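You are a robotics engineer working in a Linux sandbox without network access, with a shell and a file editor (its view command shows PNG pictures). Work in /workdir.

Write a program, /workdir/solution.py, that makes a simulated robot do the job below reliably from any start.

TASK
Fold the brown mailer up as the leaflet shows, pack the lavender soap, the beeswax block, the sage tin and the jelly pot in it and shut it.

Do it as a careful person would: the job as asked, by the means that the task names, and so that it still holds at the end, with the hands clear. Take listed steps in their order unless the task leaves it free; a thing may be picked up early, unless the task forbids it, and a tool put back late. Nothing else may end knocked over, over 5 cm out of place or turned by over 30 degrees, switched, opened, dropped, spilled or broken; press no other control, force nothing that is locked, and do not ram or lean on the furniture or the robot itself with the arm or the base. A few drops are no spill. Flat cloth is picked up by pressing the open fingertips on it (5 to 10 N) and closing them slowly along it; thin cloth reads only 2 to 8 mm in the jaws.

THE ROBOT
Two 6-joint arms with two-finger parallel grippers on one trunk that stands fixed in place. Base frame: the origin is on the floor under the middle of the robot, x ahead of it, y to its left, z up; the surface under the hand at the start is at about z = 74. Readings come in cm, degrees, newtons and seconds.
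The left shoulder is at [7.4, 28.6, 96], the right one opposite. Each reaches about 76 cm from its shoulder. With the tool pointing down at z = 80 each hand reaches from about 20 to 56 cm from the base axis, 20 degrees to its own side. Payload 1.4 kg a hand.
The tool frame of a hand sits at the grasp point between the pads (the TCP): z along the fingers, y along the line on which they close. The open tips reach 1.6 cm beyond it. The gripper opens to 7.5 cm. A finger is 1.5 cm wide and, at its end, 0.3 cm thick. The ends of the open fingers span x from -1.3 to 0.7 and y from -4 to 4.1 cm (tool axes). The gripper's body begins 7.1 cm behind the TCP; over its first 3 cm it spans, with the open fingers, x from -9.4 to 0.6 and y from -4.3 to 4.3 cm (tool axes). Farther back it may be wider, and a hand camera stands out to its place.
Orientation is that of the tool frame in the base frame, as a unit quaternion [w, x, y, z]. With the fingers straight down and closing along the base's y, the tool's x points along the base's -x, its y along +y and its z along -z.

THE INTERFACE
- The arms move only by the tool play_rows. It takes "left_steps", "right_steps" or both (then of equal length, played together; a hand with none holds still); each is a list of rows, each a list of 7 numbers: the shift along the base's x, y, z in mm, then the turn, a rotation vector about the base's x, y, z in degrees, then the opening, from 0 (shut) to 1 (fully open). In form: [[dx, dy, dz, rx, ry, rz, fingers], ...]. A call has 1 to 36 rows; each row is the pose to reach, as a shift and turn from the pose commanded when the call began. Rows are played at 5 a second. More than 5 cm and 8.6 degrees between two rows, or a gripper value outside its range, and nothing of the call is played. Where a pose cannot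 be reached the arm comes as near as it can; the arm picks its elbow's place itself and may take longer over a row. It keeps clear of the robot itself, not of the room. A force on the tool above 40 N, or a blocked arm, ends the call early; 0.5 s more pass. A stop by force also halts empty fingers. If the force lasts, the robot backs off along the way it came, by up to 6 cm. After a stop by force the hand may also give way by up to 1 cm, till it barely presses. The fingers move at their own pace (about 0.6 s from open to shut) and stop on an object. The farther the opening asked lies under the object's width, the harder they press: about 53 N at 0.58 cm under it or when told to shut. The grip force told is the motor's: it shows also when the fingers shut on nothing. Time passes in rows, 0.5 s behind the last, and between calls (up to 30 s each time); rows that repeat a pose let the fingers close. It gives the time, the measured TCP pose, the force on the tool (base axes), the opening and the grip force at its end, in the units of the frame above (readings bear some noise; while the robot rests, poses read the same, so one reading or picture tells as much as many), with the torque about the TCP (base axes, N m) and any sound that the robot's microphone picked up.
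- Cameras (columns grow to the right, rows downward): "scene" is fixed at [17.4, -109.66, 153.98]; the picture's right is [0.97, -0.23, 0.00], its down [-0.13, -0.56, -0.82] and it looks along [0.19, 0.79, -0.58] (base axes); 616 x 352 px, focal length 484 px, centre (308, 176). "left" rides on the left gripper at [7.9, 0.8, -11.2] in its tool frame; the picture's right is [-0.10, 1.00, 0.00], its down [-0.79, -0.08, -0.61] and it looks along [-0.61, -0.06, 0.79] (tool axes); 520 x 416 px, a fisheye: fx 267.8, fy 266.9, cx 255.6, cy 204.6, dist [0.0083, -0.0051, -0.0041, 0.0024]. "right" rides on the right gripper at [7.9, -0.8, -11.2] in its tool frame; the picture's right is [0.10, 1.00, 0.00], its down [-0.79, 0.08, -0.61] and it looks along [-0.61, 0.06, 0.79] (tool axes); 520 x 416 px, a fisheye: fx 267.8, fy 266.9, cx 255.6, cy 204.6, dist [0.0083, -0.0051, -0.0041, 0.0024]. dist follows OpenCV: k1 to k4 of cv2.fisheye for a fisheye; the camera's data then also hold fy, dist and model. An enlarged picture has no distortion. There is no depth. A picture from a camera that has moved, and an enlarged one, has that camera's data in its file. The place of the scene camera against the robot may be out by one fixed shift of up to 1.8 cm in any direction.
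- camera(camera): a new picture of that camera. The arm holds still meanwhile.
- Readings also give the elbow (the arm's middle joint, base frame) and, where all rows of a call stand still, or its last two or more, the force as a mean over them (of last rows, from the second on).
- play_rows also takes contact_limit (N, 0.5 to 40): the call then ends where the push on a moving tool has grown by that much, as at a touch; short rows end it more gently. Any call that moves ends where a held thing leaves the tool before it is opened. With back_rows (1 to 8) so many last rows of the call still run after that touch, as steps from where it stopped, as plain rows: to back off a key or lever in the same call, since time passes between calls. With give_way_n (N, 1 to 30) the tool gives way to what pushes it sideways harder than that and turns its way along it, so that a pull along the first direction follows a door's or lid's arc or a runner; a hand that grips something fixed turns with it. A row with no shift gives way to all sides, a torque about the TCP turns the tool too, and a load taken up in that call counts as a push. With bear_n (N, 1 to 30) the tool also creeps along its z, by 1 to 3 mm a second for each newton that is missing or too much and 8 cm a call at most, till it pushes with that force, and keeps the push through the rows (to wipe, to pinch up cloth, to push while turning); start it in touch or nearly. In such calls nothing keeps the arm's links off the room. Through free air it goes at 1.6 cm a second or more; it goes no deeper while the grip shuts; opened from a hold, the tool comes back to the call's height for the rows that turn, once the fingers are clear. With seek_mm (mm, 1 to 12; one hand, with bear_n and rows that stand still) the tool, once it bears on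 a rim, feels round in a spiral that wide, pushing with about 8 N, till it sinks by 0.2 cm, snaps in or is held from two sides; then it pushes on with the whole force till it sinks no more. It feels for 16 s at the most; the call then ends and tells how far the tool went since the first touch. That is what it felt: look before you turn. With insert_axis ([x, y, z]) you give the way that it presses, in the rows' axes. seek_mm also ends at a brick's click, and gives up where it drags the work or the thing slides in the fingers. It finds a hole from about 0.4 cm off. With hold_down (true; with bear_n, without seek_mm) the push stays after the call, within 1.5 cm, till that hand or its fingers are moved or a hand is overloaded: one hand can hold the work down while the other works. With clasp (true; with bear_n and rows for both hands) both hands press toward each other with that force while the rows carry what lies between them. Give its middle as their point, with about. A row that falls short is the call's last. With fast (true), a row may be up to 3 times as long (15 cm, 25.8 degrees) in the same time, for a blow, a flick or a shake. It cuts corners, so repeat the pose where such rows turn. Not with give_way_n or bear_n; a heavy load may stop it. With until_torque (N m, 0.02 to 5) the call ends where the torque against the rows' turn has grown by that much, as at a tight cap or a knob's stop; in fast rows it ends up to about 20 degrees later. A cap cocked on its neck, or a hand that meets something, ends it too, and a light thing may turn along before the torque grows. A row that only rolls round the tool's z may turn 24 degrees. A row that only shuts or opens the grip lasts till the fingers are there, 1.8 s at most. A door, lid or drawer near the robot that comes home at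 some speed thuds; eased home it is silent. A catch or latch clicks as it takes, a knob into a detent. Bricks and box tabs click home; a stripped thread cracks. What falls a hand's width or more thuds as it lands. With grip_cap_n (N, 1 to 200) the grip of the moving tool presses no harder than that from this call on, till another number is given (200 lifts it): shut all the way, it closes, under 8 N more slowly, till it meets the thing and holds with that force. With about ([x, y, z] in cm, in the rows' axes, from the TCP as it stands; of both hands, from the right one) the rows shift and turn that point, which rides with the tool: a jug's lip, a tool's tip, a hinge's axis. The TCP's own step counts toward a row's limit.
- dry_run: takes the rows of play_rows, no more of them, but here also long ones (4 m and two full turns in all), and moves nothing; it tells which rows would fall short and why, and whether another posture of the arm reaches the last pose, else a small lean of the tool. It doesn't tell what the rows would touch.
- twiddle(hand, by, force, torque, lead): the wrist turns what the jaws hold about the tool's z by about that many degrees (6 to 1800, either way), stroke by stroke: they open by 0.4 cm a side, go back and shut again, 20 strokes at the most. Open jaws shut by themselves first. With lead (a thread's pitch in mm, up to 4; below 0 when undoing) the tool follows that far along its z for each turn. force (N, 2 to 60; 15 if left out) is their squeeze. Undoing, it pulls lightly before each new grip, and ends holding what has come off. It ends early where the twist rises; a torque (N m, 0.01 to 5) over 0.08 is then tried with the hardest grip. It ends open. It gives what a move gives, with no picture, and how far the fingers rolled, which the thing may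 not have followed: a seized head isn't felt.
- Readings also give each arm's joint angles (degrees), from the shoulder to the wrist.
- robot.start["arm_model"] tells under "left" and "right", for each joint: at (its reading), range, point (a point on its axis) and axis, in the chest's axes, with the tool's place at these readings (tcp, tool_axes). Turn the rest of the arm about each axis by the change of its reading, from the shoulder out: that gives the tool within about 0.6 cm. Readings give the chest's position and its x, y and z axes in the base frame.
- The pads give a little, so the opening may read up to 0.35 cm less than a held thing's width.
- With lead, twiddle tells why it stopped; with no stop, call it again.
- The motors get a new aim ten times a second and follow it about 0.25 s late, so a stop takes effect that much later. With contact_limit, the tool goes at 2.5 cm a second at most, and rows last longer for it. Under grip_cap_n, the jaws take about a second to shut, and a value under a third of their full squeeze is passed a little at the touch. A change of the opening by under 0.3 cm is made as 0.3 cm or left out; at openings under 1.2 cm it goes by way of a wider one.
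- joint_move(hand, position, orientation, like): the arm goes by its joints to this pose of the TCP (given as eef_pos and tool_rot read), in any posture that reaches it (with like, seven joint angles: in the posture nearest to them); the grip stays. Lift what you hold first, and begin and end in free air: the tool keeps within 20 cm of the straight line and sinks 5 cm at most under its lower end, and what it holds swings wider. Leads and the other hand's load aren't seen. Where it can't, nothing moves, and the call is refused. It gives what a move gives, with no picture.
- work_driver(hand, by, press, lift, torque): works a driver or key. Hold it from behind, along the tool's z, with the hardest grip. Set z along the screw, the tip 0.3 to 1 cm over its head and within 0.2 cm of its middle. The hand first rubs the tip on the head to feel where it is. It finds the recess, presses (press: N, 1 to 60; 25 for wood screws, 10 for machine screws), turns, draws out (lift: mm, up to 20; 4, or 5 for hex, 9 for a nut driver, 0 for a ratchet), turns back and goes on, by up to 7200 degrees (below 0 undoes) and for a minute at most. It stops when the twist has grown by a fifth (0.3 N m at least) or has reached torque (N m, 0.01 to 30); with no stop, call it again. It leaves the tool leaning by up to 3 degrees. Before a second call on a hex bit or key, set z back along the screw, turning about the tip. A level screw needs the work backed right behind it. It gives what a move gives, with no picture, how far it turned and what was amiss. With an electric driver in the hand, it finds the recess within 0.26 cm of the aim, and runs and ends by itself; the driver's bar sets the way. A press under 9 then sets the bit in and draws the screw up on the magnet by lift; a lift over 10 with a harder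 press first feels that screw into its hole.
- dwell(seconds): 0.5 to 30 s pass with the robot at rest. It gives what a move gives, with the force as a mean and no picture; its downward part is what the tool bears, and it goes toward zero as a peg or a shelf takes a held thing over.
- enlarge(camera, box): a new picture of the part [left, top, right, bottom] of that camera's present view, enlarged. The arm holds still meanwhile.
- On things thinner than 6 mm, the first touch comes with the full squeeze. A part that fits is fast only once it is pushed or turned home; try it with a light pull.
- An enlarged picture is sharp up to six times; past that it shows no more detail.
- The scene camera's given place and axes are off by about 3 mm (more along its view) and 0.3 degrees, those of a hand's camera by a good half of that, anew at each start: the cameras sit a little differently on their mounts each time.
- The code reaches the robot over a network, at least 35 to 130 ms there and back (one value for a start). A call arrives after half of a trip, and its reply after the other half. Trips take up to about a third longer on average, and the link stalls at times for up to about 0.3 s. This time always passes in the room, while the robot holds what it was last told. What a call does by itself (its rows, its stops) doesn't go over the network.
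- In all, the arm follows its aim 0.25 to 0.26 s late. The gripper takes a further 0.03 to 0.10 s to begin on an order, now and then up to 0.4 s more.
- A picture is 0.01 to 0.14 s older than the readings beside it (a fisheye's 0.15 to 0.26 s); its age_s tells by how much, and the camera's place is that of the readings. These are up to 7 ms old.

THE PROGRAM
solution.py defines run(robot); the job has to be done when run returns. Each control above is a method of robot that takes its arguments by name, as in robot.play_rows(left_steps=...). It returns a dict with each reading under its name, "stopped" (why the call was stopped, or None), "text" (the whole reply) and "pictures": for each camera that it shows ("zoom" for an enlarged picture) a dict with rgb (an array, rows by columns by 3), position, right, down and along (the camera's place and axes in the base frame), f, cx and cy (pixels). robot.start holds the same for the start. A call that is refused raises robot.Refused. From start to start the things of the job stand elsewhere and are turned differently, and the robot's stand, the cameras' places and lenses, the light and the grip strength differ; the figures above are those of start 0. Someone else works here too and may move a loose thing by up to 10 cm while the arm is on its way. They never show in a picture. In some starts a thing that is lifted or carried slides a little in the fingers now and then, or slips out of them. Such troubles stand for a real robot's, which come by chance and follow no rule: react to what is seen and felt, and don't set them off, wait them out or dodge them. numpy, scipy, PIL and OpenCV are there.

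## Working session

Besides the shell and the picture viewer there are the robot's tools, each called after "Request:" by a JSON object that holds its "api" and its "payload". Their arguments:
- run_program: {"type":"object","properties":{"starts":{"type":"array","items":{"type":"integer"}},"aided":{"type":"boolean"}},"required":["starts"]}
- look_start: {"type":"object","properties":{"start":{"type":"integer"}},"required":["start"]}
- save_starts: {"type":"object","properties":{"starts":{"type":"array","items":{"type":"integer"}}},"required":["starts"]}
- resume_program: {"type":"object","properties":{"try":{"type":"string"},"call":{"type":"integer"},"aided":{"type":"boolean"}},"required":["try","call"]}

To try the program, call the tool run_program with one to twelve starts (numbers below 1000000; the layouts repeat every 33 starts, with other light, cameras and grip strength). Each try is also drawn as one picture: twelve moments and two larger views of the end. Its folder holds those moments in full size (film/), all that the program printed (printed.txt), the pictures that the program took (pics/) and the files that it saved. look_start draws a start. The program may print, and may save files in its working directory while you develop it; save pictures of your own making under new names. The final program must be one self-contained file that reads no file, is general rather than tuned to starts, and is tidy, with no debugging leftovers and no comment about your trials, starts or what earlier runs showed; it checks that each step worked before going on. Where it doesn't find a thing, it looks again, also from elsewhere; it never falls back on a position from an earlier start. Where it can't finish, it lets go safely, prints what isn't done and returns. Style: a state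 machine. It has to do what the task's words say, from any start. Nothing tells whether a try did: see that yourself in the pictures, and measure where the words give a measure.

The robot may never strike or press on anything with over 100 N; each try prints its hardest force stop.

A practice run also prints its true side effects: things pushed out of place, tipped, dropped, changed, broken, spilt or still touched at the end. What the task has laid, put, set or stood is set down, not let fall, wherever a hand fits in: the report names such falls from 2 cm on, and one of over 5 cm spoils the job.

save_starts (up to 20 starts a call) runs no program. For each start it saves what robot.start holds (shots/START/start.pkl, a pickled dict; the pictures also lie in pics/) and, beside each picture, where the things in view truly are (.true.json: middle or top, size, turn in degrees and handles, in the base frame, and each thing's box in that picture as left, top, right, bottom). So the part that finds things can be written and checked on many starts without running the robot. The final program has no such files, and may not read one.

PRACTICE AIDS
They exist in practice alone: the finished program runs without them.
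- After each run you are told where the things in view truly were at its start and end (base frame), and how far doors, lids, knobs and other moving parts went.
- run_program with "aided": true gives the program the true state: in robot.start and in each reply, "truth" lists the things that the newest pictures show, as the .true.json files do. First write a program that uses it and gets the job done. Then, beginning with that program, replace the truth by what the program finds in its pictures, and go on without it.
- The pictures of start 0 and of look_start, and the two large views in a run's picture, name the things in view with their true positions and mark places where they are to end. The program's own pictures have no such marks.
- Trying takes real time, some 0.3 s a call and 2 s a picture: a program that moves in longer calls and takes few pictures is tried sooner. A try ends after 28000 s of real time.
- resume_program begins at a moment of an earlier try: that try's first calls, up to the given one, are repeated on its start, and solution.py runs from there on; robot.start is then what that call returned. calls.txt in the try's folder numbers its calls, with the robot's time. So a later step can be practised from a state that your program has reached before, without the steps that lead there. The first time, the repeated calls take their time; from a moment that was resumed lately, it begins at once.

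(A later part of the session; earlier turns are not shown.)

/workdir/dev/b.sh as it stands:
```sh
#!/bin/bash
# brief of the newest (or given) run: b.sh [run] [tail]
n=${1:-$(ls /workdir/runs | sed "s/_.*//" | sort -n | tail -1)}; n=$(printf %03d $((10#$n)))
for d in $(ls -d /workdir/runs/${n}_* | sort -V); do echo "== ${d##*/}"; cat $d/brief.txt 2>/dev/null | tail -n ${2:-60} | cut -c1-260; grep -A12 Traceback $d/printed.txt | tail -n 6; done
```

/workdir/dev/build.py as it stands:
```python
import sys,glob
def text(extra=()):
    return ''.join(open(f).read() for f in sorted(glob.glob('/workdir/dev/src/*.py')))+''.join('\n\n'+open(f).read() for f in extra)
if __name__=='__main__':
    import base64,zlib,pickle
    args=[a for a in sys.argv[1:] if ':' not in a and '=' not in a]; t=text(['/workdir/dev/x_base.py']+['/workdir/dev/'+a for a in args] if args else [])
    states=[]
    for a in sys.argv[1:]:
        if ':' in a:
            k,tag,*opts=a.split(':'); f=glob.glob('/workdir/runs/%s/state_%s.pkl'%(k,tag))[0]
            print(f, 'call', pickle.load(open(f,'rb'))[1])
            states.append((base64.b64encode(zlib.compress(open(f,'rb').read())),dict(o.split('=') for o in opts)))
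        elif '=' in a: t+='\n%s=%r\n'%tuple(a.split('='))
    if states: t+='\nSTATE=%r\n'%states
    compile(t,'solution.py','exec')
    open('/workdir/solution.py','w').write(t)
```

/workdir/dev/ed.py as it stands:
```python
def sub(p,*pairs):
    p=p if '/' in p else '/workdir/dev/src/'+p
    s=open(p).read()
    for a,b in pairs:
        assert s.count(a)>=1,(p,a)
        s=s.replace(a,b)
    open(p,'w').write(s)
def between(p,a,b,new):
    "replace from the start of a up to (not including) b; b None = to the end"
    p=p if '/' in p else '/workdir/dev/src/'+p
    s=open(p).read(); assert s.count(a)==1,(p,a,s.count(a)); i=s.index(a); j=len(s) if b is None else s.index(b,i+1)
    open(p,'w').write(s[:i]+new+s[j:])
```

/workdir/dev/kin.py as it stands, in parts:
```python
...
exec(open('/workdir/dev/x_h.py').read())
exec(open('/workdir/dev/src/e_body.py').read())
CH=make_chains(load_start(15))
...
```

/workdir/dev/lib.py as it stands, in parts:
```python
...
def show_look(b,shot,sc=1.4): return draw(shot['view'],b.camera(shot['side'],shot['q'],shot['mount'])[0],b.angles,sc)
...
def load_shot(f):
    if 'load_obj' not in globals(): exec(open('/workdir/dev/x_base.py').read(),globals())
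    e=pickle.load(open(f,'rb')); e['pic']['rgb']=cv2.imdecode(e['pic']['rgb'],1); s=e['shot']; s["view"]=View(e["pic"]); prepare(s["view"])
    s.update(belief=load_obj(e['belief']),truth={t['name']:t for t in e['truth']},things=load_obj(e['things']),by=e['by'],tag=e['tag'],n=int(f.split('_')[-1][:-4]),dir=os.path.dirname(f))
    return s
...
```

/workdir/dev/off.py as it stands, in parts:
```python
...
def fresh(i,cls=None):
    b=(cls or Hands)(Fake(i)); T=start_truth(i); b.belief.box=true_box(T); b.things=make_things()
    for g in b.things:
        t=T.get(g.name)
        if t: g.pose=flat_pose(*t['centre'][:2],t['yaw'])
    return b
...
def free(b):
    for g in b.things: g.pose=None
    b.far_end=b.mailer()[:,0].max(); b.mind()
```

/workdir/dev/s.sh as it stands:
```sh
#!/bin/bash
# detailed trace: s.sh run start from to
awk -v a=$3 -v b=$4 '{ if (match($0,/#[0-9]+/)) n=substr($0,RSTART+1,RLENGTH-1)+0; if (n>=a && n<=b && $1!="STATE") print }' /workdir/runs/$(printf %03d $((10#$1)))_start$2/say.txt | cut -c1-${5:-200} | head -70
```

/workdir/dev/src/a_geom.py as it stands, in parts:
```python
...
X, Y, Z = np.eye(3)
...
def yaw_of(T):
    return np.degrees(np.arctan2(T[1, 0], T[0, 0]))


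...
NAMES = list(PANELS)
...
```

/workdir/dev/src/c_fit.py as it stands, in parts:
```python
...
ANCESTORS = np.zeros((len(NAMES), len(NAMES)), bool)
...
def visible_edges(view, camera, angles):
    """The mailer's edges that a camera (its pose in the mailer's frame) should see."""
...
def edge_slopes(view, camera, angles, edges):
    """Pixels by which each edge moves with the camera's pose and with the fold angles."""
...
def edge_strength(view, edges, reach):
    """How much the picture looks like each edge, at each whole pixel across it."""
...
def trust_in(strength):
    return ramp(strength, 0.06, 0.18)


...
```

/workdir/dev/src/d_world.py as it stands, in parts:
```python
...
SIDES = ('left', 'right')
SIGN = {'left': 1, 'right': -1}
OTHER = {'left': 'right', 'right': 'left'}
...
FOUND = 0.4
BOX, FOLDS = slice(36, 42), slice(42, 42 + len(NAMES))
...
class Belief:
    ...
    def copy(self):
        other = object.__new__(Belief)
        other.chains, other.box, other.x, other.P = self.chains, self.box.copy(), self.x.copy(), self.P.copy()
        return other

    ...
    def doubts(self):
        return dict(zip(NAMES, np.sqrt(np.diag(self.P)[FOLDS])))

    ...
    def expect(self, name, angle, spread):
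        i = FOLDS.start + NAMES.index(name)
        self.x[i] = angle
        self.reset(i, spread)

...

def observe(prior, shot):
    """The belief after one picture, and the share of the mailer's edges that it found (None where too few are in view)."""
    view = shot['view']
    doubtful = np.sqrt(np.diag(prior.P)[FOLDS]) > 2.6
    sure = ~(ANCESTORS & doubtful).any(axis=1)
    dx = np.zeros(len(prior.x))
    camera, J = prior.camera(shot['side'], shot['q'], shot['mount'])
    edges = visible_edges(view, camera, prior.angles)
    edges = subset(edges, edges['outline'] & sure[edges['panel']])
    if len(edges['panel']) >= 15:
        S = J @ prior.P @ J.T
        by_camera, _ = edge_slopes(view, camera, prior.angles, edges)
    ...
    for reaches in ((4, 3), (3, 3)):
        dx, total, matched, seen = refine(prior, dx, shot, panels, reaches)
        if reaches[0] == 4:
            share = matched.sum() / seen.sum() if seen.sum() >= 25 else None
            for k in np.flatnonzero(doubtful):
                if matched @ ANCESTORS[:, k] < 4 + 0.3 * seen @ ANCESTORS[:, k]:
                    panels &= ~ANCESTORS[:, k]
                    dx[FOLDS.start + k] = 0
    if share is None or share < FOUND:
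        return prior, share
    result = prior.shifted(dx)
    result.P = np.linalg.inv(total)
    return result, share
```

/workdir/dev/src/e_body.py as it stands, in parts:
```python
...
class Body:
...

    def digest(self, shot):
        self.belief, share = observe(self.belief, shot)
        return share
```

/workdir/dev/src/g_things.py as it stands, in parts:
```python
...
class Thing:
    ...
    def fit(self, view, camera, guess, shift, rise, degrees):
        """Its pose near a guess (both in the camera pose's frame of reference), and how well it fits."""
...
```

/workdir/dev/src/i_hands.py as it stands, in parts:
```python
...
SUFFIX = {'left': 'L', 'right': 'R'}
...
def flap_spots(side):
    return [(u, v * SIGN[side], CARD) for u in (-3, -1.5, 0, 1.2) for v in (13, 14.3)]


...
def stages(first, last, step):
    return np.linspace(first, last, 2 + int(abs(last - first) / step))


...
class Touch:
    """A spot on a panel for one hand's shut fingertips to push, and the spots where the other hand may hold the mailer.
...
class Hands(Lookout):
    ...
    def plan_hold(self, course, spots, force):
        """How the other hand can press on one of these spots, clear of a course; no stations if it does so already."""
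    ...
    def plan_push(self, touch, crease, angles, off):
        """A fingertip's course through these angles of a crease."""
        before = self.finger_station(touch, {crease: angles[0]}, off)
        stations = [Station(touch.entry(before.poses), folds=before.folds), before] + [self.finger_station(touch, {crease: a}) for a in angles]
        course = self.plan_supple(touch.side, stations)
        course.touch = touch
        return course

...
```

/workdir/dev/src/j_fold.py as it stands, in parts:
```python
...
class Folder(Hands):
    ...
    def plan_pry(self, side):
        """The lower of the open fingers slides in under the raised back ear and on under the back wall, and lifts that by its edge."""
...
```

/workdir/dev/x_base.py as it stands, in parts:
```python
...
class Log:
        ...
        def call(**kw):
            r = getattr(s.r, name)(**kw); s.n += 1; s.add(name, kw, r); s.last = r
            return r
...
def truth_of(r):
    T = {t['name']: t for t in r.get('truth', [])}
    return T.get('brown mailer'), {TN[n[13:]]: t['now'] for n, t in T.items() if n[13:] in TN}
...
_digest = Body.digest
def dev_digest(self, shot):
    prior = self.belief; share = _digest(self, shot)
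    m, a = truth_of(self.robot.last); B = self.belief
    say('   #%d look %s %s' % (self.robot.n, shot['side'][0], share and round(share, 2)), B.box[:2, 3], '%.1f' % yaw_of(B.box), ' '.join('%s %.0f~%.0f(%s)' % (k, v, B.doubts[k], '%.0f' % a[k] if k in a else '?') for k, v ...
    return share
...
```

```bash
cd /workdir/dev; ls -lt --time-style=full-iso ../runs | head -4; ./b.sh 79; ./b.sh 80; ./s.sh 79 9 130 150
```

```text
total 380
drwxr-xr-x 4 agent agent 4096 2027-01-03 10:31:07.437192303 +0000 080_start17
drwxr-xr-x 4 agent agent 4096 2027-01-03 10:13:57.189143050 +0000 079_start9
drwxr-xr-x 4 agent agent 4096 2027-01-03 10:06:59.285123072 +0000 078_start9
== 079_start9
#122 back_wall bend:back !! #148 Sto  @ dev_shove<bend | back 15(b20)
END #148 cpu 3 real 43
== 080_start17
#191 place haul | BOX 43.2 -0.5 -2
#207 front_wall scoop_front:r | BOX 42.0 0.7 7 front 56(b47) back 72(b48) beL -3(b30)
#242 front_wall bend:front !! #252 Tro the mailer is not where it was @ watch<approach<prepare<bend<crease | front 55(b47) back 72(b48) beL -3(b30)
#252 recover | back 72(b66) beL -3(b30) wL 0(b19)
#263 front_wall bend:front | front 88 feL -13(b0) beL -3(b30) wL 0(b19) feR -13(b0)
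#282 ears bend:feL | front 79 feL 90 beL -3(b35) wL 0(b15) feR -13(b0)
#304 ears bend:beL | wL 0(b11) feR -13(b0)
#317 ears bend:beL | beL 98 wL 0(b10) feR -13(b0)
#330 ears bend:feR | wL 0(b10) feR 97
#352 ears bend:beR | back 67 wL 0(b10) beR 87
END #365 cpu 37 real 591
#130 bear_down<hold l[0. 3.2 0.1] lag[0.4 -0.1 0.2] F[0 1 23] w0.0 | 
   #135 look r 0.68 [38.6  7.8] 5.9 
#136 bend<back_wall r[16.4 -10.7 0.4] lag[0.8 0.2 1.2] F[6 0 -2] w0.0 | 
#137 bend r[16.1 -10.8 2.2] lag[0.4 0.3 1.1] F[4 0 -2] w0.0 | wingR 3 back 23
#139 bend r[15.3 -10.9 3.6] lag[0.5 0.5 1.5] F[0 -1 -3] w0.0 | wingR 6 back 28
#141 bend r[14. -11. 5.4] lag[0.7 0.6 1.4] F[1 -1 -3] w0.0 | wingR 10 back 35
#143 bend r[12.8 -11. 6.5] lag[0.5 0.6 1.5] F[5 0 -3] w0.0 | back 44
#145 bend r[11. -11.2 6.9] lag[0.7 0.8 2.1] F[6 -2 -5] w0.0 | wingR 14
#147 bend r[8.9 -10.1 9.5] lag[1.1 -0.3 0.3] F[4 0 0] w0.0 | back 15 wingR -1
END #148 cpu 3 real 43
```

```bash
cd /workdir/dev
cat > o9.py <<'EOF'
from off import *
import sys
for i in range(int(sys.argv[1]),33,2):
    b=fresh(i,Job); free(b); out='%2d (%2d %3d %4d)'%(i,*b.belief.box[:2,3],yaw_of(b.belief.box))
    pr={s:b.plan_pry(s).cost for s in SIDES}; side=min(pr,key=pr.get); out+=' %s pry %.1f | wing'%(side[0],pr[side])
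    b.belief.expect('back',20,1); b.most['back']=44
    for u in (19.5,18.3,16.5):
        c=b.plan_push(Touch(side,'wing'+SUFFIX[side],(u,10.3*SIGN[side]),[],True),'back',stages(18,80,24),1.9); out+=' %.1f'%c.cost
    b.belief.expect('back',40,1); b.most['back']=75
    for s in (side,OTHER[side]):
        out+=' | %s'%s[0]
        for u in (19.5,18,16):
            c=b.plan_push(Touch(s,'lid',(u,8.2*SIGN[s]),[],True),'back',stages(38,148,24),3); out+=' %.1f'%c.cost
            out+='/%.1f'%b.plan_hold(c,flap_spots(OTHER[s]),28).cost if c.cost<3 else '/ - '
    print(out,flush=True)
EOF
(python3 o9.py 0 > o9a.txt & python3 o9.py 1 > o9b.txt; wait); cat o9a.txt o9b.txt | sort -n; ./s.sh 80 17 207 263 180 | head -60
```

```text
 0 (39 -10   17) l pry 0.2 | wing 0.5 0.5 0.5 | l 0.4/0.6 0.4/0.6 0.4/0.6 | r 0.6/0.6 0.6/0.6 0.6/0.6
 1 (43   6   -5) r pry 0.2 | wing 0.6 0.5 0.6 | r 0.5/0.6 0.5/0.6 0.5/0.6 | l 0.6/0.6 0.6/0.5 0.6/0.5
 2 (43  -7    8) l pry 0.2 | wing 0.6 0.5 0.6 | l 0.5/0.5 0.5/0.5 0.5/0.5 | r 0.6/0.5 0.6/0.5 0.6/0.6
 3 (33   5  -28) l pry 0.6 | wing 0.7 0.7 0.7 | l 0.6/2.0 0.6/2.0 0.6/1.8 | r 234.7/ -  42.3/ -  4.9/ - 
 4 (36   2  -29) r pry 0.5 | wing 0.5 0.5 0.5 | r 6.8/ -  1.5/0.6 0.5/0.6 | l inf/ -  0.6/1.1 0.6/1.2
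 5 (44   0  -28) r pry 0.2 | wing 0.5 0.5 0.5 | r 0.4/0.6 0.4/0.6 0.4/0.7 | l inf/ -  inf/ -  inf/ - 
 6 (40  -5   -3) l pry 0.2 | wing 0.6 0.6 0.6 | l 0.6/0.5 0.6/0.5 0.5/0.6 | r 0.5/0.6 0.5/0.5 0.5/0.6
 7 (36   0    4) r pry 0.2 | wing 0.6 0.6 0.6 | r 0.5/0.6 0.5/0.6 0.5/0.6 | l 0.5/0.6 0.5/0.5 0.5/0.5
 8 (45  -6  -21) r pry 0.2 | wing 0.5 0.5 0.5 | r 0.5/0.6 0.5/0.5 0.4/0.6 | l inf/ -  inf/ -  inf/ - 
 9 (38   7    6) r pry 0.2 | wing 0.6 0.6 0.6 | r 0.6/0.5 0.6/0.5 0.5/0.6 | l 0.5/0.5 0.5/0.5 0.5/0.5
10 (35   4  -28) r pry 0.6 | wing 0.5 0.5 0.5 | r 29.1/ -  5.5/ -  0.8/0.5 | l 0.6/2.1 0.6/2.1 0.6/1.6
11 (44   5   35) l pry 0.3 | wing 0.5 0.5 0.5 | l 0.4/0.7 0.4/0.7 0.4/0.7 | r inf/ -  inf/ -  inf/ - 
12 (28   0   25) r pry 0.2 | wing 0.6 0.6 0.6 | r 0.6/11.2 0.6/11.2 0.6/11.2 | l 546.6/ -  545.9/ -  545.5/ - 
13 (35  -8  -16) l pry 0.2 | wing 0.6 0.6 0.6 | l 0.6/0.6 0.6/0.6 0.6/0.6 | r 0.5/0.6 0.4/0.6 0.4/0.5
14 (43   1    8) r pry 0.2 | wing 0.6 0.6 0.6 | r 0.6/0.5 0.6/0.5 0.6/0.6 | l 0.5/0.7 0.5/0.7 0.5/0.6
15 (34   0    0) l pry 0.2 | wing 0.5 0.5 0.6 | l 0.5/0.6 0.5/0.6 0.5/0.6 | r 0.5/0.5 0.5/0.5 0.5/0.5
16 (45 -11   32) l pry 0.2 | wing 0.5 0.5 0.5 | l 0.4/0.7 0.4/0.7 0.4/0.7 | r inf/ -  inf/ -  inf/ - 
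17 (43  -4   -2) l pry 0.2 | wing 0.6 0.6 0.6 | l 0.6/0.6 0.6/0.6 0.6/0.6 | r 0.6/0.6 0.6/0.5 0.5/0.5
18 (37  -1  -35) r pry 0.6 | wing 0.5 0.5 0.5 | r 4.2/ -  1.1/0.5 0.5/0.5 | l inf/ -  inf/ -  inf/ - 
19 (40   0   11) l pry 0.2 | wing 0.5 0.5 0.5 | l 0.5/0.6 0.5/0.6 0.5/0.6 | r 0.6/0.6 0.6/0.5 0.6/0.6
20 (38  -3   10) l pry 0.2 | wing 0.5 0.5 0.5 | l 0.5/0.6 0.4/0.6 0.4/0.6 | r 0.6/0.6 0.6/0.5 0.6/0.5
21 (45 -14  -26) r pry 0.2 | wing 0.5 0.5 0.6 | r 0.5/0.6 0.5/0.6 0.5/0.6 | l inf/ -  inf/ -  inf/ - 
22 (39   3  -14) r pry 0.2 | wing 0.5 0.5 0.5 | r 0.4/0.6 0.4/0.5 0.4/0.6 | l 0.6/0.5 0.6/0.5 0.6/0.6
23 (35 -15  -22) l pry 0.2 | wing 0.7 0.7 0.7 | l 0.7/0.8 0.6/0.7 0.6/0.7 | r 2.7/0.5 0.6/0.5 0.5/0.5
24 (32  -7  -15) l pry 0.2 | wing 0.6 0.6 0.6 | l 0.6/0.6 0.5/0.7 0.5/0.8 | r 16.9/ -  2.7/0.5 0.5/0.5
25 (35  16 -114) l pry inf | wing inf inf inf | l inf/ -  inf/ -  inf/ -  | r inf/ -  inf/ -  inf/ - 
26 (42   3  -27) r pry 0.3 | wing 0.5 0.5 0.5 | r 0.4/0.7 0.4/0.5 0.4/0.7 | l inf/ -  inf/ -  inf/ - 
27 (32   0  -11) l pry 0.2 | wing 0.6 0.6 0.6 | l 0.5/0.6 0.5/0.7 0.5/0.7 | r 3.2/ -  0.7/0.5 0.5/0.5
28 (32   0  -16) l pry 0.2 | wing 0.6 0.6 0.6 | l 0.6/0.8 0.6/0.8 0.5/0.8 | r 17.3/ -  2.8/0.5 0.5/0.6
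29 (27   7   11) r pry 0.2 | wing 0.5 0.5 0.6 | r 0.5/1.5 0.5/1.5 0.5/1.6 | l 544.8/ -  329.5/ -  25.9/ - 
30 (33   4   -8) l pry 0.2 | wing 0.6 0.6 0.6 | l 0.5/0.7 0.5/0.7 0.5/0.7 | r 0.4/0.5 0.4/0.5 0.4/0.5
31 (39   7  -18) r pry 0.2 | wing 0.5 0.5 0.5 | r 0.4/0.5 0.4/0.5 0.4/0.5 | l 0.6/0.6 0.6/0.6 0.6/0.6
32 (41  -7   13) l pry 0.2 | wing 0.5 0.5 0.5 | l 0.5/0.5 0.4/0.5 0.4/0.5 | r 0.6/0.5 0.6/0.5 0.6/0.5
   #207 look r 0.77 [43.2 -0.1] -2.1 back 82~0(82)
   #212 look r 0.82 [43.3 -0.2] -2.1 
#213 scoop_front<front_wall r[-12.4 -5.9 4.] lag[0.2 0.2 -0.] F[-1 0 1] w7.5 | 
   plan plan_twist<plan_haul<s l 2.3 0s (-11 -62 c-76) (-11 -62 c-76) [ 7.9 14.7 11.5]
#214 TRAVEL left True backearL -3
   #217 look l 0.7 [43.3 -0.3] -2.1 backearL 30~2(-3)
#218 twist<seize<scoop_fron l[7. 10.1 8.3] lag[0.4 -0.2 0.6] F[4 1 -2] w2.8 | 
#222 grip<seize<scoop_front l[7.3 9.8 9.2] lag[0.1 0. -0.2] F[1 1 1] w0.2 | 
#223 scoop_front<front_wall l[7.9 9.8 16.3] lag[0.2 0. 1.1] F[-1 -1 -2] w0.2 | BOX 42.8 -0.5 -3 t8 back 70
#224 scoop_front<front_wall r[-6.7 -5.9 4.] lag[0.2 0.2 0.1] F[-1 -2 2] w7.5 | 
#226 scoop_front<front_wall l[8. 9.8 9.1] lag[0.2 0. -0.] F[-3 0 1] w0.2 | BOX 42.9 -0.5 -2 t14 back 90
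#227 grip<release<scoop_fro l[8. 9.9 9.1] lag[0.1 -0.1 -0.] F[-1 0 0] w2.0 | back 85
#228 reach_for<release<scoo l[8.7 12.7 10.9] lag[-0.1 0.1 -0.3] F[-5 0 2] w2.0 | 
#230 TRAVEL left True BOX 42.1 0.7 7 t13 back 79
#233 scoop_front<front_wall l[0.7 3.8 1.4] lag[0.1 -0. -0.9] F[-1 -1 4] w0.0 | 
#234 scoop_front<front_wall l[0.6 4. 0.9] lag[0.2 -0.2 -0.4] F[-1 0 16] w0.0 | BOX 42.0 0.7 7 t7 front 11
#235 bear_down<scoop_front l[0.1 4.2 0.2] lag[0.4 -0.3 0.7] F[1 -1 23] w0.0 | BOX 42.0 0.7 7 t0 back 72 front 26
#236 scoop_front r[-3.5 -7. 5.2] lag[0.1 0.7 0.4] F[-5 -1 2] w2.5 | front 110
#237 scoop_front r[-7.9 -6.5 5.3] lag[-0.4 0.3 -0.3] F[1 0 0] w2.5 | front 59
#238 reach_for<scoop_front r[-10.7 -5.9 8.1] lag[-0.1 -0.3 -0.1] F[1 1 -2] w2.5 | front 56
#239 let_go<scoop_front l[0. 4.3 2.5] lag[0.1 0. 0.6] F[0 -1 -1] w0.0 | 
   #240 look r 0.23 [43.3 -0.3] -2.1 front 52~10(56) back 82~7(72) backearL 30~2(-3) wingL -2~7(1)
   #240 look r 0.49 [41.8  1.3] 7.0 front 48~1(56) back 48~1(72) backearL 30~6(-3) wingL -2~35(1)
   #242 look r 0.7 [41.8  1. ] 6.1 front 47~1(56) back 48~1(72) backearL 30~6(-3) wingL -2~35(1)
#207 front_wall scoop_front:r | BOX 42.0 0.7 7 front 56(b47) back 72(b48) beL -3(b30)
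   plan plan_push<choose<bend l 2.8 0s (28 11 c83) (29 0 c63) [-12.2  -4.2   5.4]
   plan plan_hold<choose<bend r 0.7 1s (-16 26 c75) (-16 26 c75) [ -0.1 -13.7   0.6]
   plan plan_push<choose<bend r 2.3 1s (36 42 c-115) (49 14 c173) [-12.4   0.4   4.3]
   plan plan_hold<choose<bend l 0.1 1s (10 0 c180) (10 0 c180) [ 0.6 14.3  0.4]
   #244 look l 0.43 [41.8  1.3] 6.8 front 47~1(56) back 48~1(72) backearL 30~6(-3) wingL -2~35(1)
#245 touch_down<hold l[0.5 14.2 1.2] lag[0.2 0.1 -0.1] F[0 0 1] w0.0 | 
#247 touch_down<hold l[0.6 14.3 0.3] lag[-0. 0. -0.2] F[0 0 3] w0.0 | 
#248 bear_down<hold l[0.5 14.3 0.2] lag[0.1 -0.1 0.2] F[-1 1 26] w0.0 | 
   #252 look r 0.33 [41.8  1.3] 6.8 front 47~1(55) back 48~1(72) backearL 30~6(-3) wingL -2~35(0)
   #252 look r 0.39 [41.8  1.3] 6.8 front 47~6(55) back 48~6(72) backearL 30~6(-3) wingL -2~35(0)
#242 front_wall bend:front !! #252 Tro the mailer is not where it was @ watch<approach<prepare<bend<crease | front 55(b47) back 72(b48) beL -3(b30)
#254 reach_for<loosen_hands r[-14.5 -2.1 9.1] lag[-0.4 -0.4 -0.5] F[1 2 -1] w0.0 | 
#256 grip<loosen_hands<reco l[0.7 14.1 0.4] lag[-0.1 0.2 -0.2] F[1 0 1] w1.5 | 
#257 reach_for<loosen_hands l[-0.2 14.3 5.7] lag[-0.1 -0.1 0.4] F[-1 0 0] w1.5 | 
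   #263 look l 0.62 [42.9  1.1] 6.1 front 53~1(55) back 66~1(?) backearL 30~6(-3) wingL -2~35(-0)
   #263 look r 0.7 [42.8  1.4] 6.6 backearL 30~6(-3) wingL 19~5(-0)
#252 recover | back 72(b66) beL -3(b30) wL 0(b19)
   plan plan_push<choose<bend l 0.9 0s (38 12 c101) (49 14 c87) [-12.5  -3.2   5.6]
   plan plan_hold<choose<bend r 0.6 1s (-16 26 c75) (-16 26 c75) [ -0.1 -13.7   0.6]
#263 front_wall bend:front | front 88 feL -13(b0) beL -3(b30) wL 0(b19) feR -13(b0)
   plan plan_push<choose<bend l 0.4 1s (29 0 c-116) (9 -39 c-127) [-10.   13.1   5.4]
   plan plan_hold<choose<bend r 0.3 1s (5 8 c-99) (5 8 c-99) [ 0.2 -5.4  0.4]
```

```bash
cd /workdir/dev && sed -n 1,190p src/c_fit.py; sed -n 68,100p x_base.py | cut -c1-250; grep -n "def load_shots" -A16 lib.py | cut -c1-200; grep -n "^def " lib.py
```

```text
# ---------------------------------------------------------------- fitting the mailer to a picture

def make_edge_samples(step=0.45):
    """Points along the panels' outlines: panel, place in the blank, outward direction, panel beyond a crease."""
    index, places, outward = [], [], []
    for i, name in enumerate(NAMES):
        outline = PANELS[name][3]
        for a, b in zip(outline, np.roll(outline, -1, axis=0)):
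            length = np.linalg.norm(b - a)
            if length < 0.7:
                continue
            n = np.array([b[1] - a[1], a[0] - b[0]]) / length
            if inside_outline(outline, ((a + b) / 2 + 0.02 * n)[None])[0]:
                n = -n
            for s in (np.arange(round(length / step)) + 0.5) / round(length / step):
                index.append(i)
                places.append(a + s * (b - a))
                outward.append(n)
    index, places, outward = np.array(index), np.array(places), np.array(outward)
    beyond = np.full(len(index), -1)
    for i, name in enumerate(NAMES):
        beyond[inside_outline(PANELS[name][3], places + 0.05 * outward)] = i
    return index, np.c_[places, np.full(len(index), CARD / 2)], np.c_[outward, np.zeros(len(index))], beyond


EDGE_PANEL, EDGE_PLACE, EDGE_OUT, EDGE_BEYOND = make_edge_samples()


def first_hit(poses, origin, targets):
    """For rays from origin through targets: the nearest panel met, and where (1 = at the target)."""
    best, which = np.full(len(targets), np.inf), np.full(len(targets), -1)
    for i, name in enumerate(NAMES):
        back = inverse(poses[name])
        o = apply(back, origin)
        d = apply(back, targets) - o
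        face = CARD if o[2] > CARD / 2 else 0.0
        s = (face - o[2]) / np.where(np.abs(d[:, 2]) < 1e-9, 1e-9, d[:, 2])
        hit = (s > 0) & (s < best)
        hit[hit] = inside_outline(PANELS[name][3], o[:2] + s[hit, None] * d[hit, :2])
        best[hit], which[hit] = s[hit], i
    return which, best


ANCESTORS = np.zeros((len(NAMES), len(NAMES)), bool)
for _i, _name in enumerate(NAMES):
    if PANELS[_name][0] is not None:
        ANCESTORS[_i] = ANCESTORS[NAMES.index(PANELS[_name][0])]
        ANCESTORS[_i, _i] = True


def dots(a, b):
    return np.einsum('ni,ni->n', a, b)


def subset(edges, which):
    return {key: values[which] for key, values in edges.items()}


def sample(image, pixels):
    pixels = np.asarray(pixels, np.float32)
    return cv2.remap(image, pixels[..., 0], pixels[..., 1], cv2.INTER_LINEAR, borderMode=cv2.BORDER_REPLICATE)


def ramp(values, low, high):
    return np.clip((values - low) / (high - low), 0, 1)


def prepare(view):
    """Brightness, brownness and greenness of each pixel against the table's, and where the picture shows the robot or nothing."""
    rgb = cv2.GaussianBlur(view.rgb.astype(np.float32), (0, 0), 0.7) + 10
    red, green, blue = np.moveaxis(np.log(rgb), 2, 0)
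    light, brown = np.log(rgb.mean(axis=2)), red - blue
    bright = np.percentile(light, 85)
    lit = light > bright - 0.45
    white = np.percentile(brown[lit], 10)
    dark = ((light < bright - 0.75) & (brown < white + 0.2)) | (light < bright - 1.7)
    dark = cv2.morphologyEx(dark.astype(np.uint8), cv2.MORPH_OPEN, np.ones((5, 5), np.uint8))
    dark[[0, -1], :] = dark[:, [0, -1]] = 1
    view.hidden = cv2.dilate(dark, np.ones((5, 5), np.uint8))
    view.features = np.dstack([light, brown, view.hidden.astype(np.float32)])
    colours = np.dstack([light, brown, green - (red + blue) / 2])
    view.colours = colours - np.median(colours[lit & (brown < np.percentile(brown[lit], 3) + 0.08)], axis=0)
    light, brown, green = np.moveaxis(cv2.GaussianBlur(view.colours, (0, 0), 1.2), 2, 0)
    plain = ramp(np.abs(green - 0.12 * brown), 0.08, 0.04) * (1 - view.hidden)
    tan = ramp(brown + 0.25 * light, 0.14, 0.28)
    view.bare = plain * (1 - tan) * ramp(light, -0.85, -0.55)
    view.card = plain * tan * ramp(brown, 1.1, 0.9) * ramp(light, -1.6, -1.2)


def visible_edges(view, camera, angles):
    """The mailer's edges that a camera (its pose in the mailer's frame) should see."""
    poses = panel_poses(angles)
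    all_poses = np.array([poses[n] for n in NAMES])
    T = all_poses[EDGE_PANEL]
    eye = camera[:3, 3]
    middle = np.einsum('nij,nj->ni', T[:, :3, :3], EDGE_PLACE) + T[:, :3, 3]
    out = np.einsum('nij,nj->ni', T[:, :3, :3], EDGE_OUT)
    sight = eye - middle
    sight /= np.linalg.norm(sight, axis=1, keepdims=True)
    facing = dots(T[:, :3, 2], sight)
    face = T[:, :3, 2] * np.sign(facing)[:, None]
    crease = EDGE_BEYOND >= 0
    bent = dots(T[:, :3, 2], all_poses[EDGE_BEYOND, :3, 2]) < 0.9
    cut_seen = (dots(out, sight) > 0) & ~crease
    P = middle + face * np.where(cut_seen, -CARD / 2, CARD / 2)[:, None] - out * (crease & (facing > 0))[:, None] * CARD / 2
    to_camera = inverse(camera)
    Pc = apply(to_camera, P)
    pixel = view.project(Pc)
    i = np.flatnonzero((pixel > 3).all(axis=1) & (pixel < (view.width - 4, view.height - 4)).all(axis=1)
                       & (Pc[:, 2] > 1) & (np.abs(facing) > 0.07) & (bent | ~crease))
    own, _ = first_hit(poses, eye, middle[i] + face[i] * CARD / 2 - 0.2 * out[i])
    i = i[own == EDGE_PANEL[i]]
    tangent = view.project(apply(to_camera, P[i] + 0.05 * np.cross(face[i], out[i]))) - pixel[i]
    normal = np.c_[tangent[:, 1], -tangent[:, 0]] / np.linalg.norm(tangent, axis=1, keepdims=True)
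    normal *= np.sign(dots(normal, view.project(apply(to_camera, P[i] + 0.05 * out[i])) - pixel[i]))[:, None]
    behind, depth = first_hit(poses, eye, apply(camera, view.rays(pixel[i] + 4 * normal)))
    step = np.abs(dots(all_poses[behind, :3, 2], face[i])) < 0.9
    step |= ~crease[i] & (depth - np.linalg.norm(Pc[i], axis=1) > 1.5)
    edges = dict(panel=EDGE_PANEL[i], point=Pc[i], pixel=pixel[i], normal=normal, outline=behind < 0)
    return subset(edges, (behind < 0) | step)


def edge_slopes(view, camera, angles, edges):
    """Pixels by which each edge moves with the camera's pose and with the fold angles."""
    shifts = np.stack([view.project(edges['point'] + 0.01 * e) - edges['pixel'] for e in np.eye(3)], axis=2) / 0.01
    slope = np.einsum('ni,nij->nj', edges['normal'], shifts)
    poses, by_angle = panel_poses(angles), np.zeros((len(slope), len(NAMES)))
    for k, name in enumerate(NAMES):
        T = inverse(camera) @ poses[name]
        motion = np.cross(T[:3, :3] @ PANELS[name][2], edges['point'] - apply(T, PANELS[name][1]))
        by_angle[:, k] = ANCESTORS[edges['panel'], k] * dots(slope, motion) * np.pi / 180
    return np.c_[-slope, np.cross(slope, edges['point'])], by_angle


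def edge_strength(view, edges, reach):
    """How much the picture looks like each edge, at each whole pixel across it."""
    if not len(edges['pixel']):
        return np.zeros((0, 2 * reach + 1))
    offsets = np.arange(-reach - 3, reach + 4)
    line = edges['pixel'][:, None] + offsets[None, :, None] * edges['normal'][:, None]
    side = np.c_[edges['normal'][:, 1], -edges['normal'][:, 0]][:, None]
    profile = sum(sample(view.features, line + k * side) for k in (-1.5, 0, 1.5)) / 3
    fall = (profile[:, 1:-5] + profile[:, 2:-4] - profile[:, 4:-2] - profile[:, 5:-1]) / 2
    strength = np.where(edges['outline'][:, None], fall[..., 1] - 0.5 * fall[..., 0],
                        0.8 * np.abs(fall[..., 0]) + 0.4 * np.abs(fall[..., 1]))
    hidden = (profile[:, 1:-5, 2] + profile[:, 5:-1, 2]) > 0
    return np.where(hidden, 0.0, np.maximum(strength, 1e-3))


def trust_in(strength):
    return ramp(strength, 0.06, 0.18)


def agreement(view, camera, angles, reach=2):
    """Edges that the picture bears out count for a shape; those that it does not, against."""
    edges = visible_edges(view, camera, angles)
    s = edge_strength(view, edges, reach)
    found = trust_in((s * (1 - 0.04 * np.arange(-reach, reach + 1) ** 2)).max(axis=1, initial=0))
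    return ((found - np.where(edges['outline'], 0.45, 0.3)) * (s.min(axis=1, initial=1) > 0)).sum()


def best_camera_shift(view, edges, covariance):
    """The change of the camera's pose, drawn from its covariance, that best lays the outline on the picture."""
    random = np.random.default_rng(0)
    edges = subset(edges, slice(None, None, 1 + len(edges['pixel']) // 150))
    root, best = np.linalg.cholesky(covariance + 1e-9 * np.eye(6)), np.zeros((1, 6))
    for count, scale, blur in ((1500, 1.2, 5.0), (800, 0.4, 3.5), (500, 0.15, 2.0)):
        soft = cv2.GaussianBlur(view.features, (0, 0), blur)
        draws = np.vstack([best, best[random.integers(len(best), size=count)] + scale * random.normal(size=(count, 6))])
        shifts = draws @ root.T
        pixels = view.project(np.einsum('kni,kij->knj', edges['point'] - shifts[:, None, :3], Rot.from_rotvec(shifts[:, 3:]).as_matrix()))
        inner, outer = [sample(soft, pixels + k * 1.5 * blur * edges['normal']) for k in (-1, 1)]
        score = (np.clip(inner[..., 1] - outer[..., 1], -0.3, 0.3) * (inner[..., 2] + outer[..., 2] < 0.4)).sum(axis=1)
        best = draws[np.argsort(0.15 * (draws ** 2).sum(axis=1) - score)[:12]]
    return root @ best[0]


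def make_rims(step=3.0):
    """The panels' outlines, with points enough to bend in a fisheye picture."""
    rims = {}
    for name, (_, _, _, outline) in PANELS.items():
        points = [np.linspace(a, b, 1 + int(np.linalg.norm(b - a) / step), endpoint=False) for a, b in zip(outline, np.roll(outline, -1, axis=0))]
        rims[name] = np.insert(np.vstack(points), 2, CARD / 2, axis=1)
    return rims


RIMS = make_rims()

    with open('say.txt', 'a') as f: print(*a, file=f)

def brief(*a):
    say(*a)
    with open('brief.txt', 'a') as f: print(*a, file=f)
_digest = Body.digest
def dev_digest(self, shot):
    prior = self.belief; share = _digest(self, shot)
    m, a = truth_of(self.robot.last); B = self.belief
    say('   #%d look %s %s' % (self.robot.n, shot['side'][0], share and round(share, 2)), B.box[:2, 3], '%.1f' % yaw_of(B.box), ' '.join('%s %.0f~%.0f(%s)' % (k, v, B.doubts[k], '%.0f' % a[k] if k in a else '?') for k, v in B.angles.items() if prior.
    return share
Body.digest = dev_digest

_shoot = Body.shoot
def dev_shoot(self, side):
    import inspect
    shot = _shoot(self, side); pic = dict(self.robot.last['pictures'][side]); pic['rgb'] = cv2.imencode('.png', pic['rgb'])[1]
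    pickle.dump(dict(belief=dump_obj(self.belief), shot={k: v for k, v in shot.items() if k != 'view'}, pic=pic, truth=self.robot.last.get('truth', []), things=dump_obj(getattr(self, 'things', [])),
                     by=[f.function for f in inspect.stack(0)[1:8]], tag=getattr(self, 'tag', '')), open('shot_%d.pkl' % self.robot.n, 'wb'))
    return shot
Body.shoot = dev_shoot
45:def load_shots(d):
46-    if 'load_obj' not in globals(): exec(open('/workdir/dev/x_base.py').read(),globals())
47-    out=[]
48-    for f in sorted(glob.glob(d+'/shot_*.pkl'),key=lambda f:int(f.split('_')[-1][:-4])):
49-        out.append(load_shot(f))
50-    return out
51-def load_shot(f):
52-    if 'load_obj' not in globals(): exec(open('/workdir/dev/x_base.py').read(),globals())
53-    e=pickle.load(open(f,'rb')); e['pic']['rgb']=cv2.imdecode(e['pic']['rgb'],1); s=e['shot']; s["view"]=View(e["pic"]); prepare(s["view"])
54-    s.update(belief=load_obj(e['belief']),truth={t['name']:t for t in e['truth']},things=load_obj(e['things']),by=e['by'],tag=e['tag'],n=int(f.split('_')[-1][:-4]),dir=os.path.dirname(f))
55-    return s
56-def rundirs(k): return sorted(glob.glob('/workdir/runs/%03d_*'%k),key=lambda d:int(d.split('start')[-1]))
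4:def load_pic(path):
6:def load_start(i): return pickle.load(open(f'/workdir/shots/{i}/start.pkl','rb'))
7:def start_truth(i):
12:def true_box(T):
17:def draw(view,cam_in_box,angles,sc=2,color=(0,255,0),im=None):
27:def load_log(d):
37:def runs(n=1): return sorted(glob.glob('/workdir/runs/*'),key=lambda d:int(os.path.basename(d).split('_')[0]))[-n:]
38:def rundir(k): return glob.glob('/workdir/runs/%03d_*'%k)[0]
39:def rp(r,h):
41:def load_look(k,n):
44:def show_look(b,shot,sc=1.4): return draw(shot['view'],b.camera(shot['side'],shot['q'],shot['mount'])[0],b.angles,sc)
45:def load_shots(d):
51:def load_shot(f):
56:def rundirs(k): return sorted(glob.glob('/workdir/runs/%03d_*'%k),key=lambda d:int(d.split('start')[-1]))
```

```bash
cd /workdir/dev && cat > sh.py <<'EOF'
# sh.py run_start n n n : overlay of the posterior (green) on shots -> m.png
from off import *
import sys
ims=[]
for n in sys.argv[2:]:
    s=load_shot('/workdir/runs/%s/shot_%s.pkl'%(sys.argv[1],n)); B,share=observe(s['belief'],s)
    im=show_look(B,s,1.2); cv2.putText(im,'%s %s'%(n,share and round(share,2)),(5,20),0,.7,(255,0,0),2); ims.append(im)
cols=min(3,len(ims)); ims+=[0*ims[0]]*(-len(ims)%cols)
cv2.imwrite('m.png',np.vstack([np.hstack(ims[i:i+cols]) for i in range(0,len(ims),cols)])[...,::-1])
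EOF
sed -n 17,26p lib.py | cut -c1-200; python3 sh.py 080_start17 240 242 244 252 217 365; ls ../runs/07[4-9]*/shot_*.pkl ../runs/080*/shot_*.pkl | wc -l
```

```text
def draw(view,cam_in_box,angles,sc=2,color=(0,255,0),im=None):
    if im is None: im=cv2.resize(view.rgb[...,::-1],None,fx=sc,fy=sc,interpolation=cv2.INTER_CUBIC)
    poses=panel_poses(angles); Ci=inverse(cam_in_box)
    Ts=np.array([poses[n] for n in NAMES])[EDGE_PANEL]
    P=np.einsum('nij,nj->ni',Ts[:,:3,:3],EDGE_PLACE)+Ts[:,:3,3]
    s=np.sign(np.einsum('ni,ni->n',Ts[:,:3,2],cam_in_box[:3,3]-P)); P=P+Ts[:,:3,2]*s[:,None]*CARD/2
    w,b=first_hit(poses,cam_in_box[:3,3],P)
    for p,v in zip(view.project(apply(Ci,P)),b>0.97):
        if v and abs(p).max()<5000: cv2.circle(im,tuple(int(x) for x in ((p+.5)*sc-.5)*16),16,color,-1,cv2.LINE_AA,4)
    return im
880
```

View /workdir/dev/m.png

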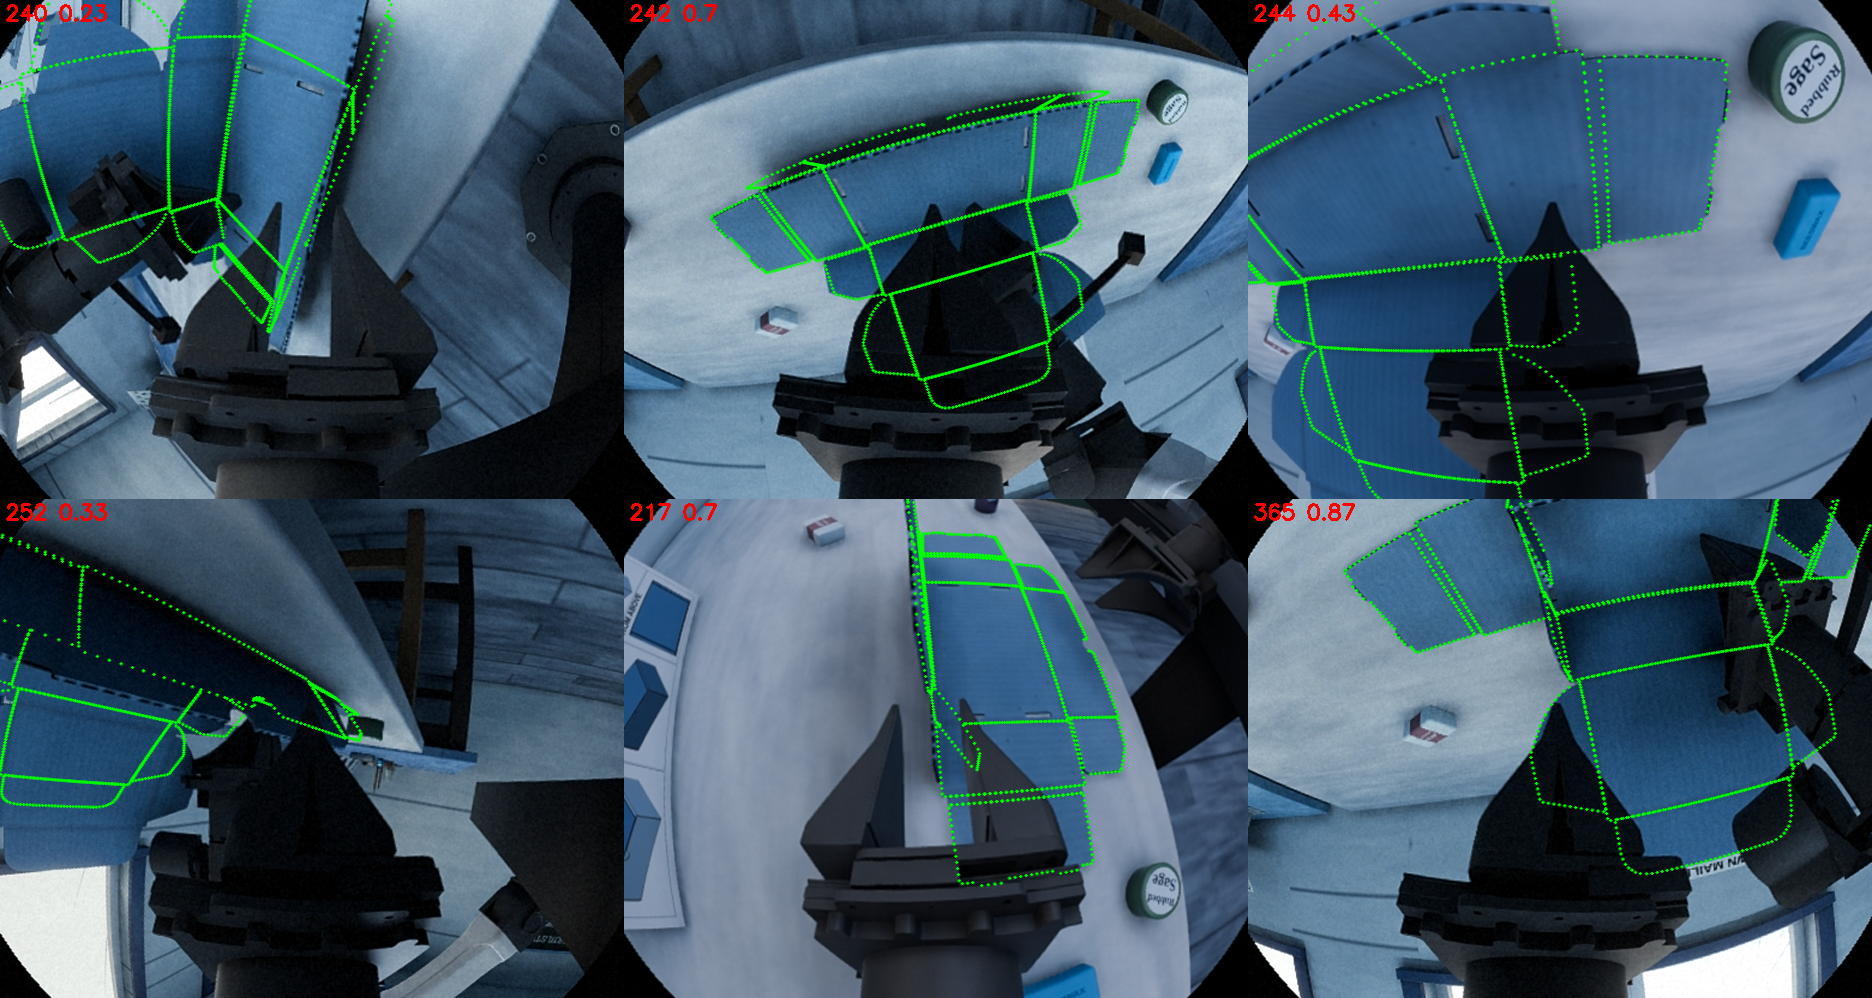

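```bash
cd /workdir/dev && sed -i 's/\[\.\.\.,::-1\])$/)/' sh.py && python3 - <<'EOF'
from ed import *
between('d_world.py',"def observe(prior, shot):","    view = shot['view']\n    doubtful",'''def support(view, camera, angles):
    """For each fold, how many of the edges that tell its angle the picture bears out, and how many it should."""
    edges = visible_edges(view, camera, angles)
    s = edge_strength(view, edges, 2)
    telling = np.minimum(np.abs(edge_slopes(view, camera, angles, edges)[1]) / 0.4, 1) ** 2 * (s.min(axis=1, initial=1) > 0)[:, None]
    return trust_in(s.max(axis=1, initial=0)) @ telling, telling.sum(axis=0)


def misjudged(belief, shot):
    """The raised folds for which a picture clearly shows another angle than is believed."""
    camera, angles, better = belief.camera(shot['side'], shot['q'], shot['mount'])[0], belief.angles, {}
    for k in np.flatnonzero(ANCESTORS @ np.abs(belief.x[FOLDS]) > 5):
        def borne_out(angle):
            found, due = support(shot['view'], camera, {**angles, **better, NAMES[k]: angle})
            return found[k] - 0.55 * due[k]
        now = borne_out(angles[NAMES[k]])
        if now < -1:
            best = max((a for a in angles[NAMES[k]] + np.arange(-44, 45, 2) if a > -20), key=borne_out)
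            if borne_out(best) > max(5, now + 10):
                better[NAMES[k]] = best
    return better


def observe(prior, shot):
    """The belief after one picture, and the share of the mailer's edges that it found (None where too few are in view)."""
    result, share = fitted(prior, shot)
    better = misjudged(result, shot)
    if better and share is not None:
        prior = prior.copy()
        for name, angle in better.items():
            prior.expect(name, angle, 4)
        result, share = max((result, share), fitted(prior, shot), key=lambda fit: fit[1] or 0)
    return result, share


def fitted(prior, shot):
''')
sub('d_world.py',("""    if share is None or share < FOUND:
        return prior, share
""",""))
sub('e_body.py',("""        self.belief, share = observe(self.belief, shot)
""","""        belief, share = observe(self.belief, shot)
        if (share or 0) >= least:
            self.belief = belief
"""),("def digest(self, shot):","def digest(self, shot, least=FOUND):"))
sub('/workdir/dev/x_base.py',("def dev_digest(self, shot):","def dev_digest(self, shot, *a):"),("_digest(self, shot)\n","_digest(self, shot, *a)\n"))
EOF
cat > bm.py <<'EOF'
# benchmark of observe on saved shots: bm.py 'glob' [step] [perturb]
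from off import *
import sys,multiprocessing as mp
def one(f):
    s=load_shot(f); m,a=truth_of({'truth':list(s['truth'].values())})
    if 'watch' not in s['by'] or not m or m['tilt']>2: return None
    P=s['belief']; k=None
    if len(sys.argv)>3:
        r=np.random.default_rng(s['n']); up=[n for n in a if (ANCESTORS@np.abs(P.x[FOLDS]))[NAMES.index(n)]>5]
        if not up: return None
        k=up[r.integers(len(up))]; P.expect(k,a[k]+(r.choice([-1,1]) if a[k]>25 else 1)*r.uniform(10,30),1)
    t=time.process_time(); A,sa=fitted(P,s); t1=time.process_time(); B,sb=observe(P,s); t2=time.process_time()
    if (sa or 0)<FOUND: A=P
    if (sb or 0)<FOUND: B=P
    bad=lambda X:{n:(round(X.angles[n]),round(a[n])) for n in a if abs(X.angles[n]-a[n])>max(5,2.5*X.doubts[n])}
    return f[14:-4].replace('_start',':').replace('/shot_',':'),sa,sb,bad(P),bad(A),bad(B),t1-t,t2-t1
if __name__=='__main__':
    fs=sorted(f for g in sys.argv[1].split(',') for f in glob.glob('/workdir/runs/%s/shot_*.pkl'%g))[::int(sys.argv[2])]
    R=[r for r in mp.Pool(2).map(one,fs,4) if r]
    print(len(R),'bad prior/fitted/observe',[sum(len(r[i]) for r in R) for i in (3,4,5)],'time %.2f %.2f'%tuple(np.mean([r[6:] for r in R],axis=0)))
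    print('share pct of good',np.percentile([r[2] for r in R if r[2] and not r[5]],(2,5,10,25,50))*100)
    n=0
    for r in R:
        if set(r[5])-set(r[3]) and n<25: n+=1; print('NEW',r[0],r[1] and round(r[1],2),r[2] and round(r[2],2),{k:v for k,v in r[5].items() if k not in r[3]},'review' if set(r[5])-set(r[4]) else '')
EOF
export OMP_NUM_THREADS=1; time python3 bm.py '07[5-9]*,080*' 1; python3 bm.py '078*,080*' 1 p | head -8
```

```text
401 bad prior/fitted/observe [65, 66, 44] time 0.22 0.40
share pct of good [53.  61.3 65.2 72.8 81.3]
NEW 078:17:170 0.6 0.6 {'back': (92, 83)} 
NEW 078:6:106 0.62 0.62 {'back': (93, 19)} 
NEW 080:17:242 0.7 0.71 {'front': (47, 56)} 
116 bad prior/fitted/observe [159, 167, 109] time 0.21 0.76
share pct of good [59.9 64.3 65.7 75.9 84.5]
NEW 078:12:92 0.55 0.55 {'back': (27, 22)} 
NEW 078:17:163 0.66 0.67 {'wingL': (-18, 0)} review
NEW 078:17:189 0.8 0.8 {'back': (74, 82)} 
NEW 078:6:106 0.64 0.64 {'back': (56, 19)} 
NEW 078:6:114 0.61 0.61 {'backearL': (19, 26)} 
NEW 078:9:122 0.58 0.68 {'back': (14, 21)} 
real	2m32.516s
user	4m57.621s
sys	0m3.904s
```

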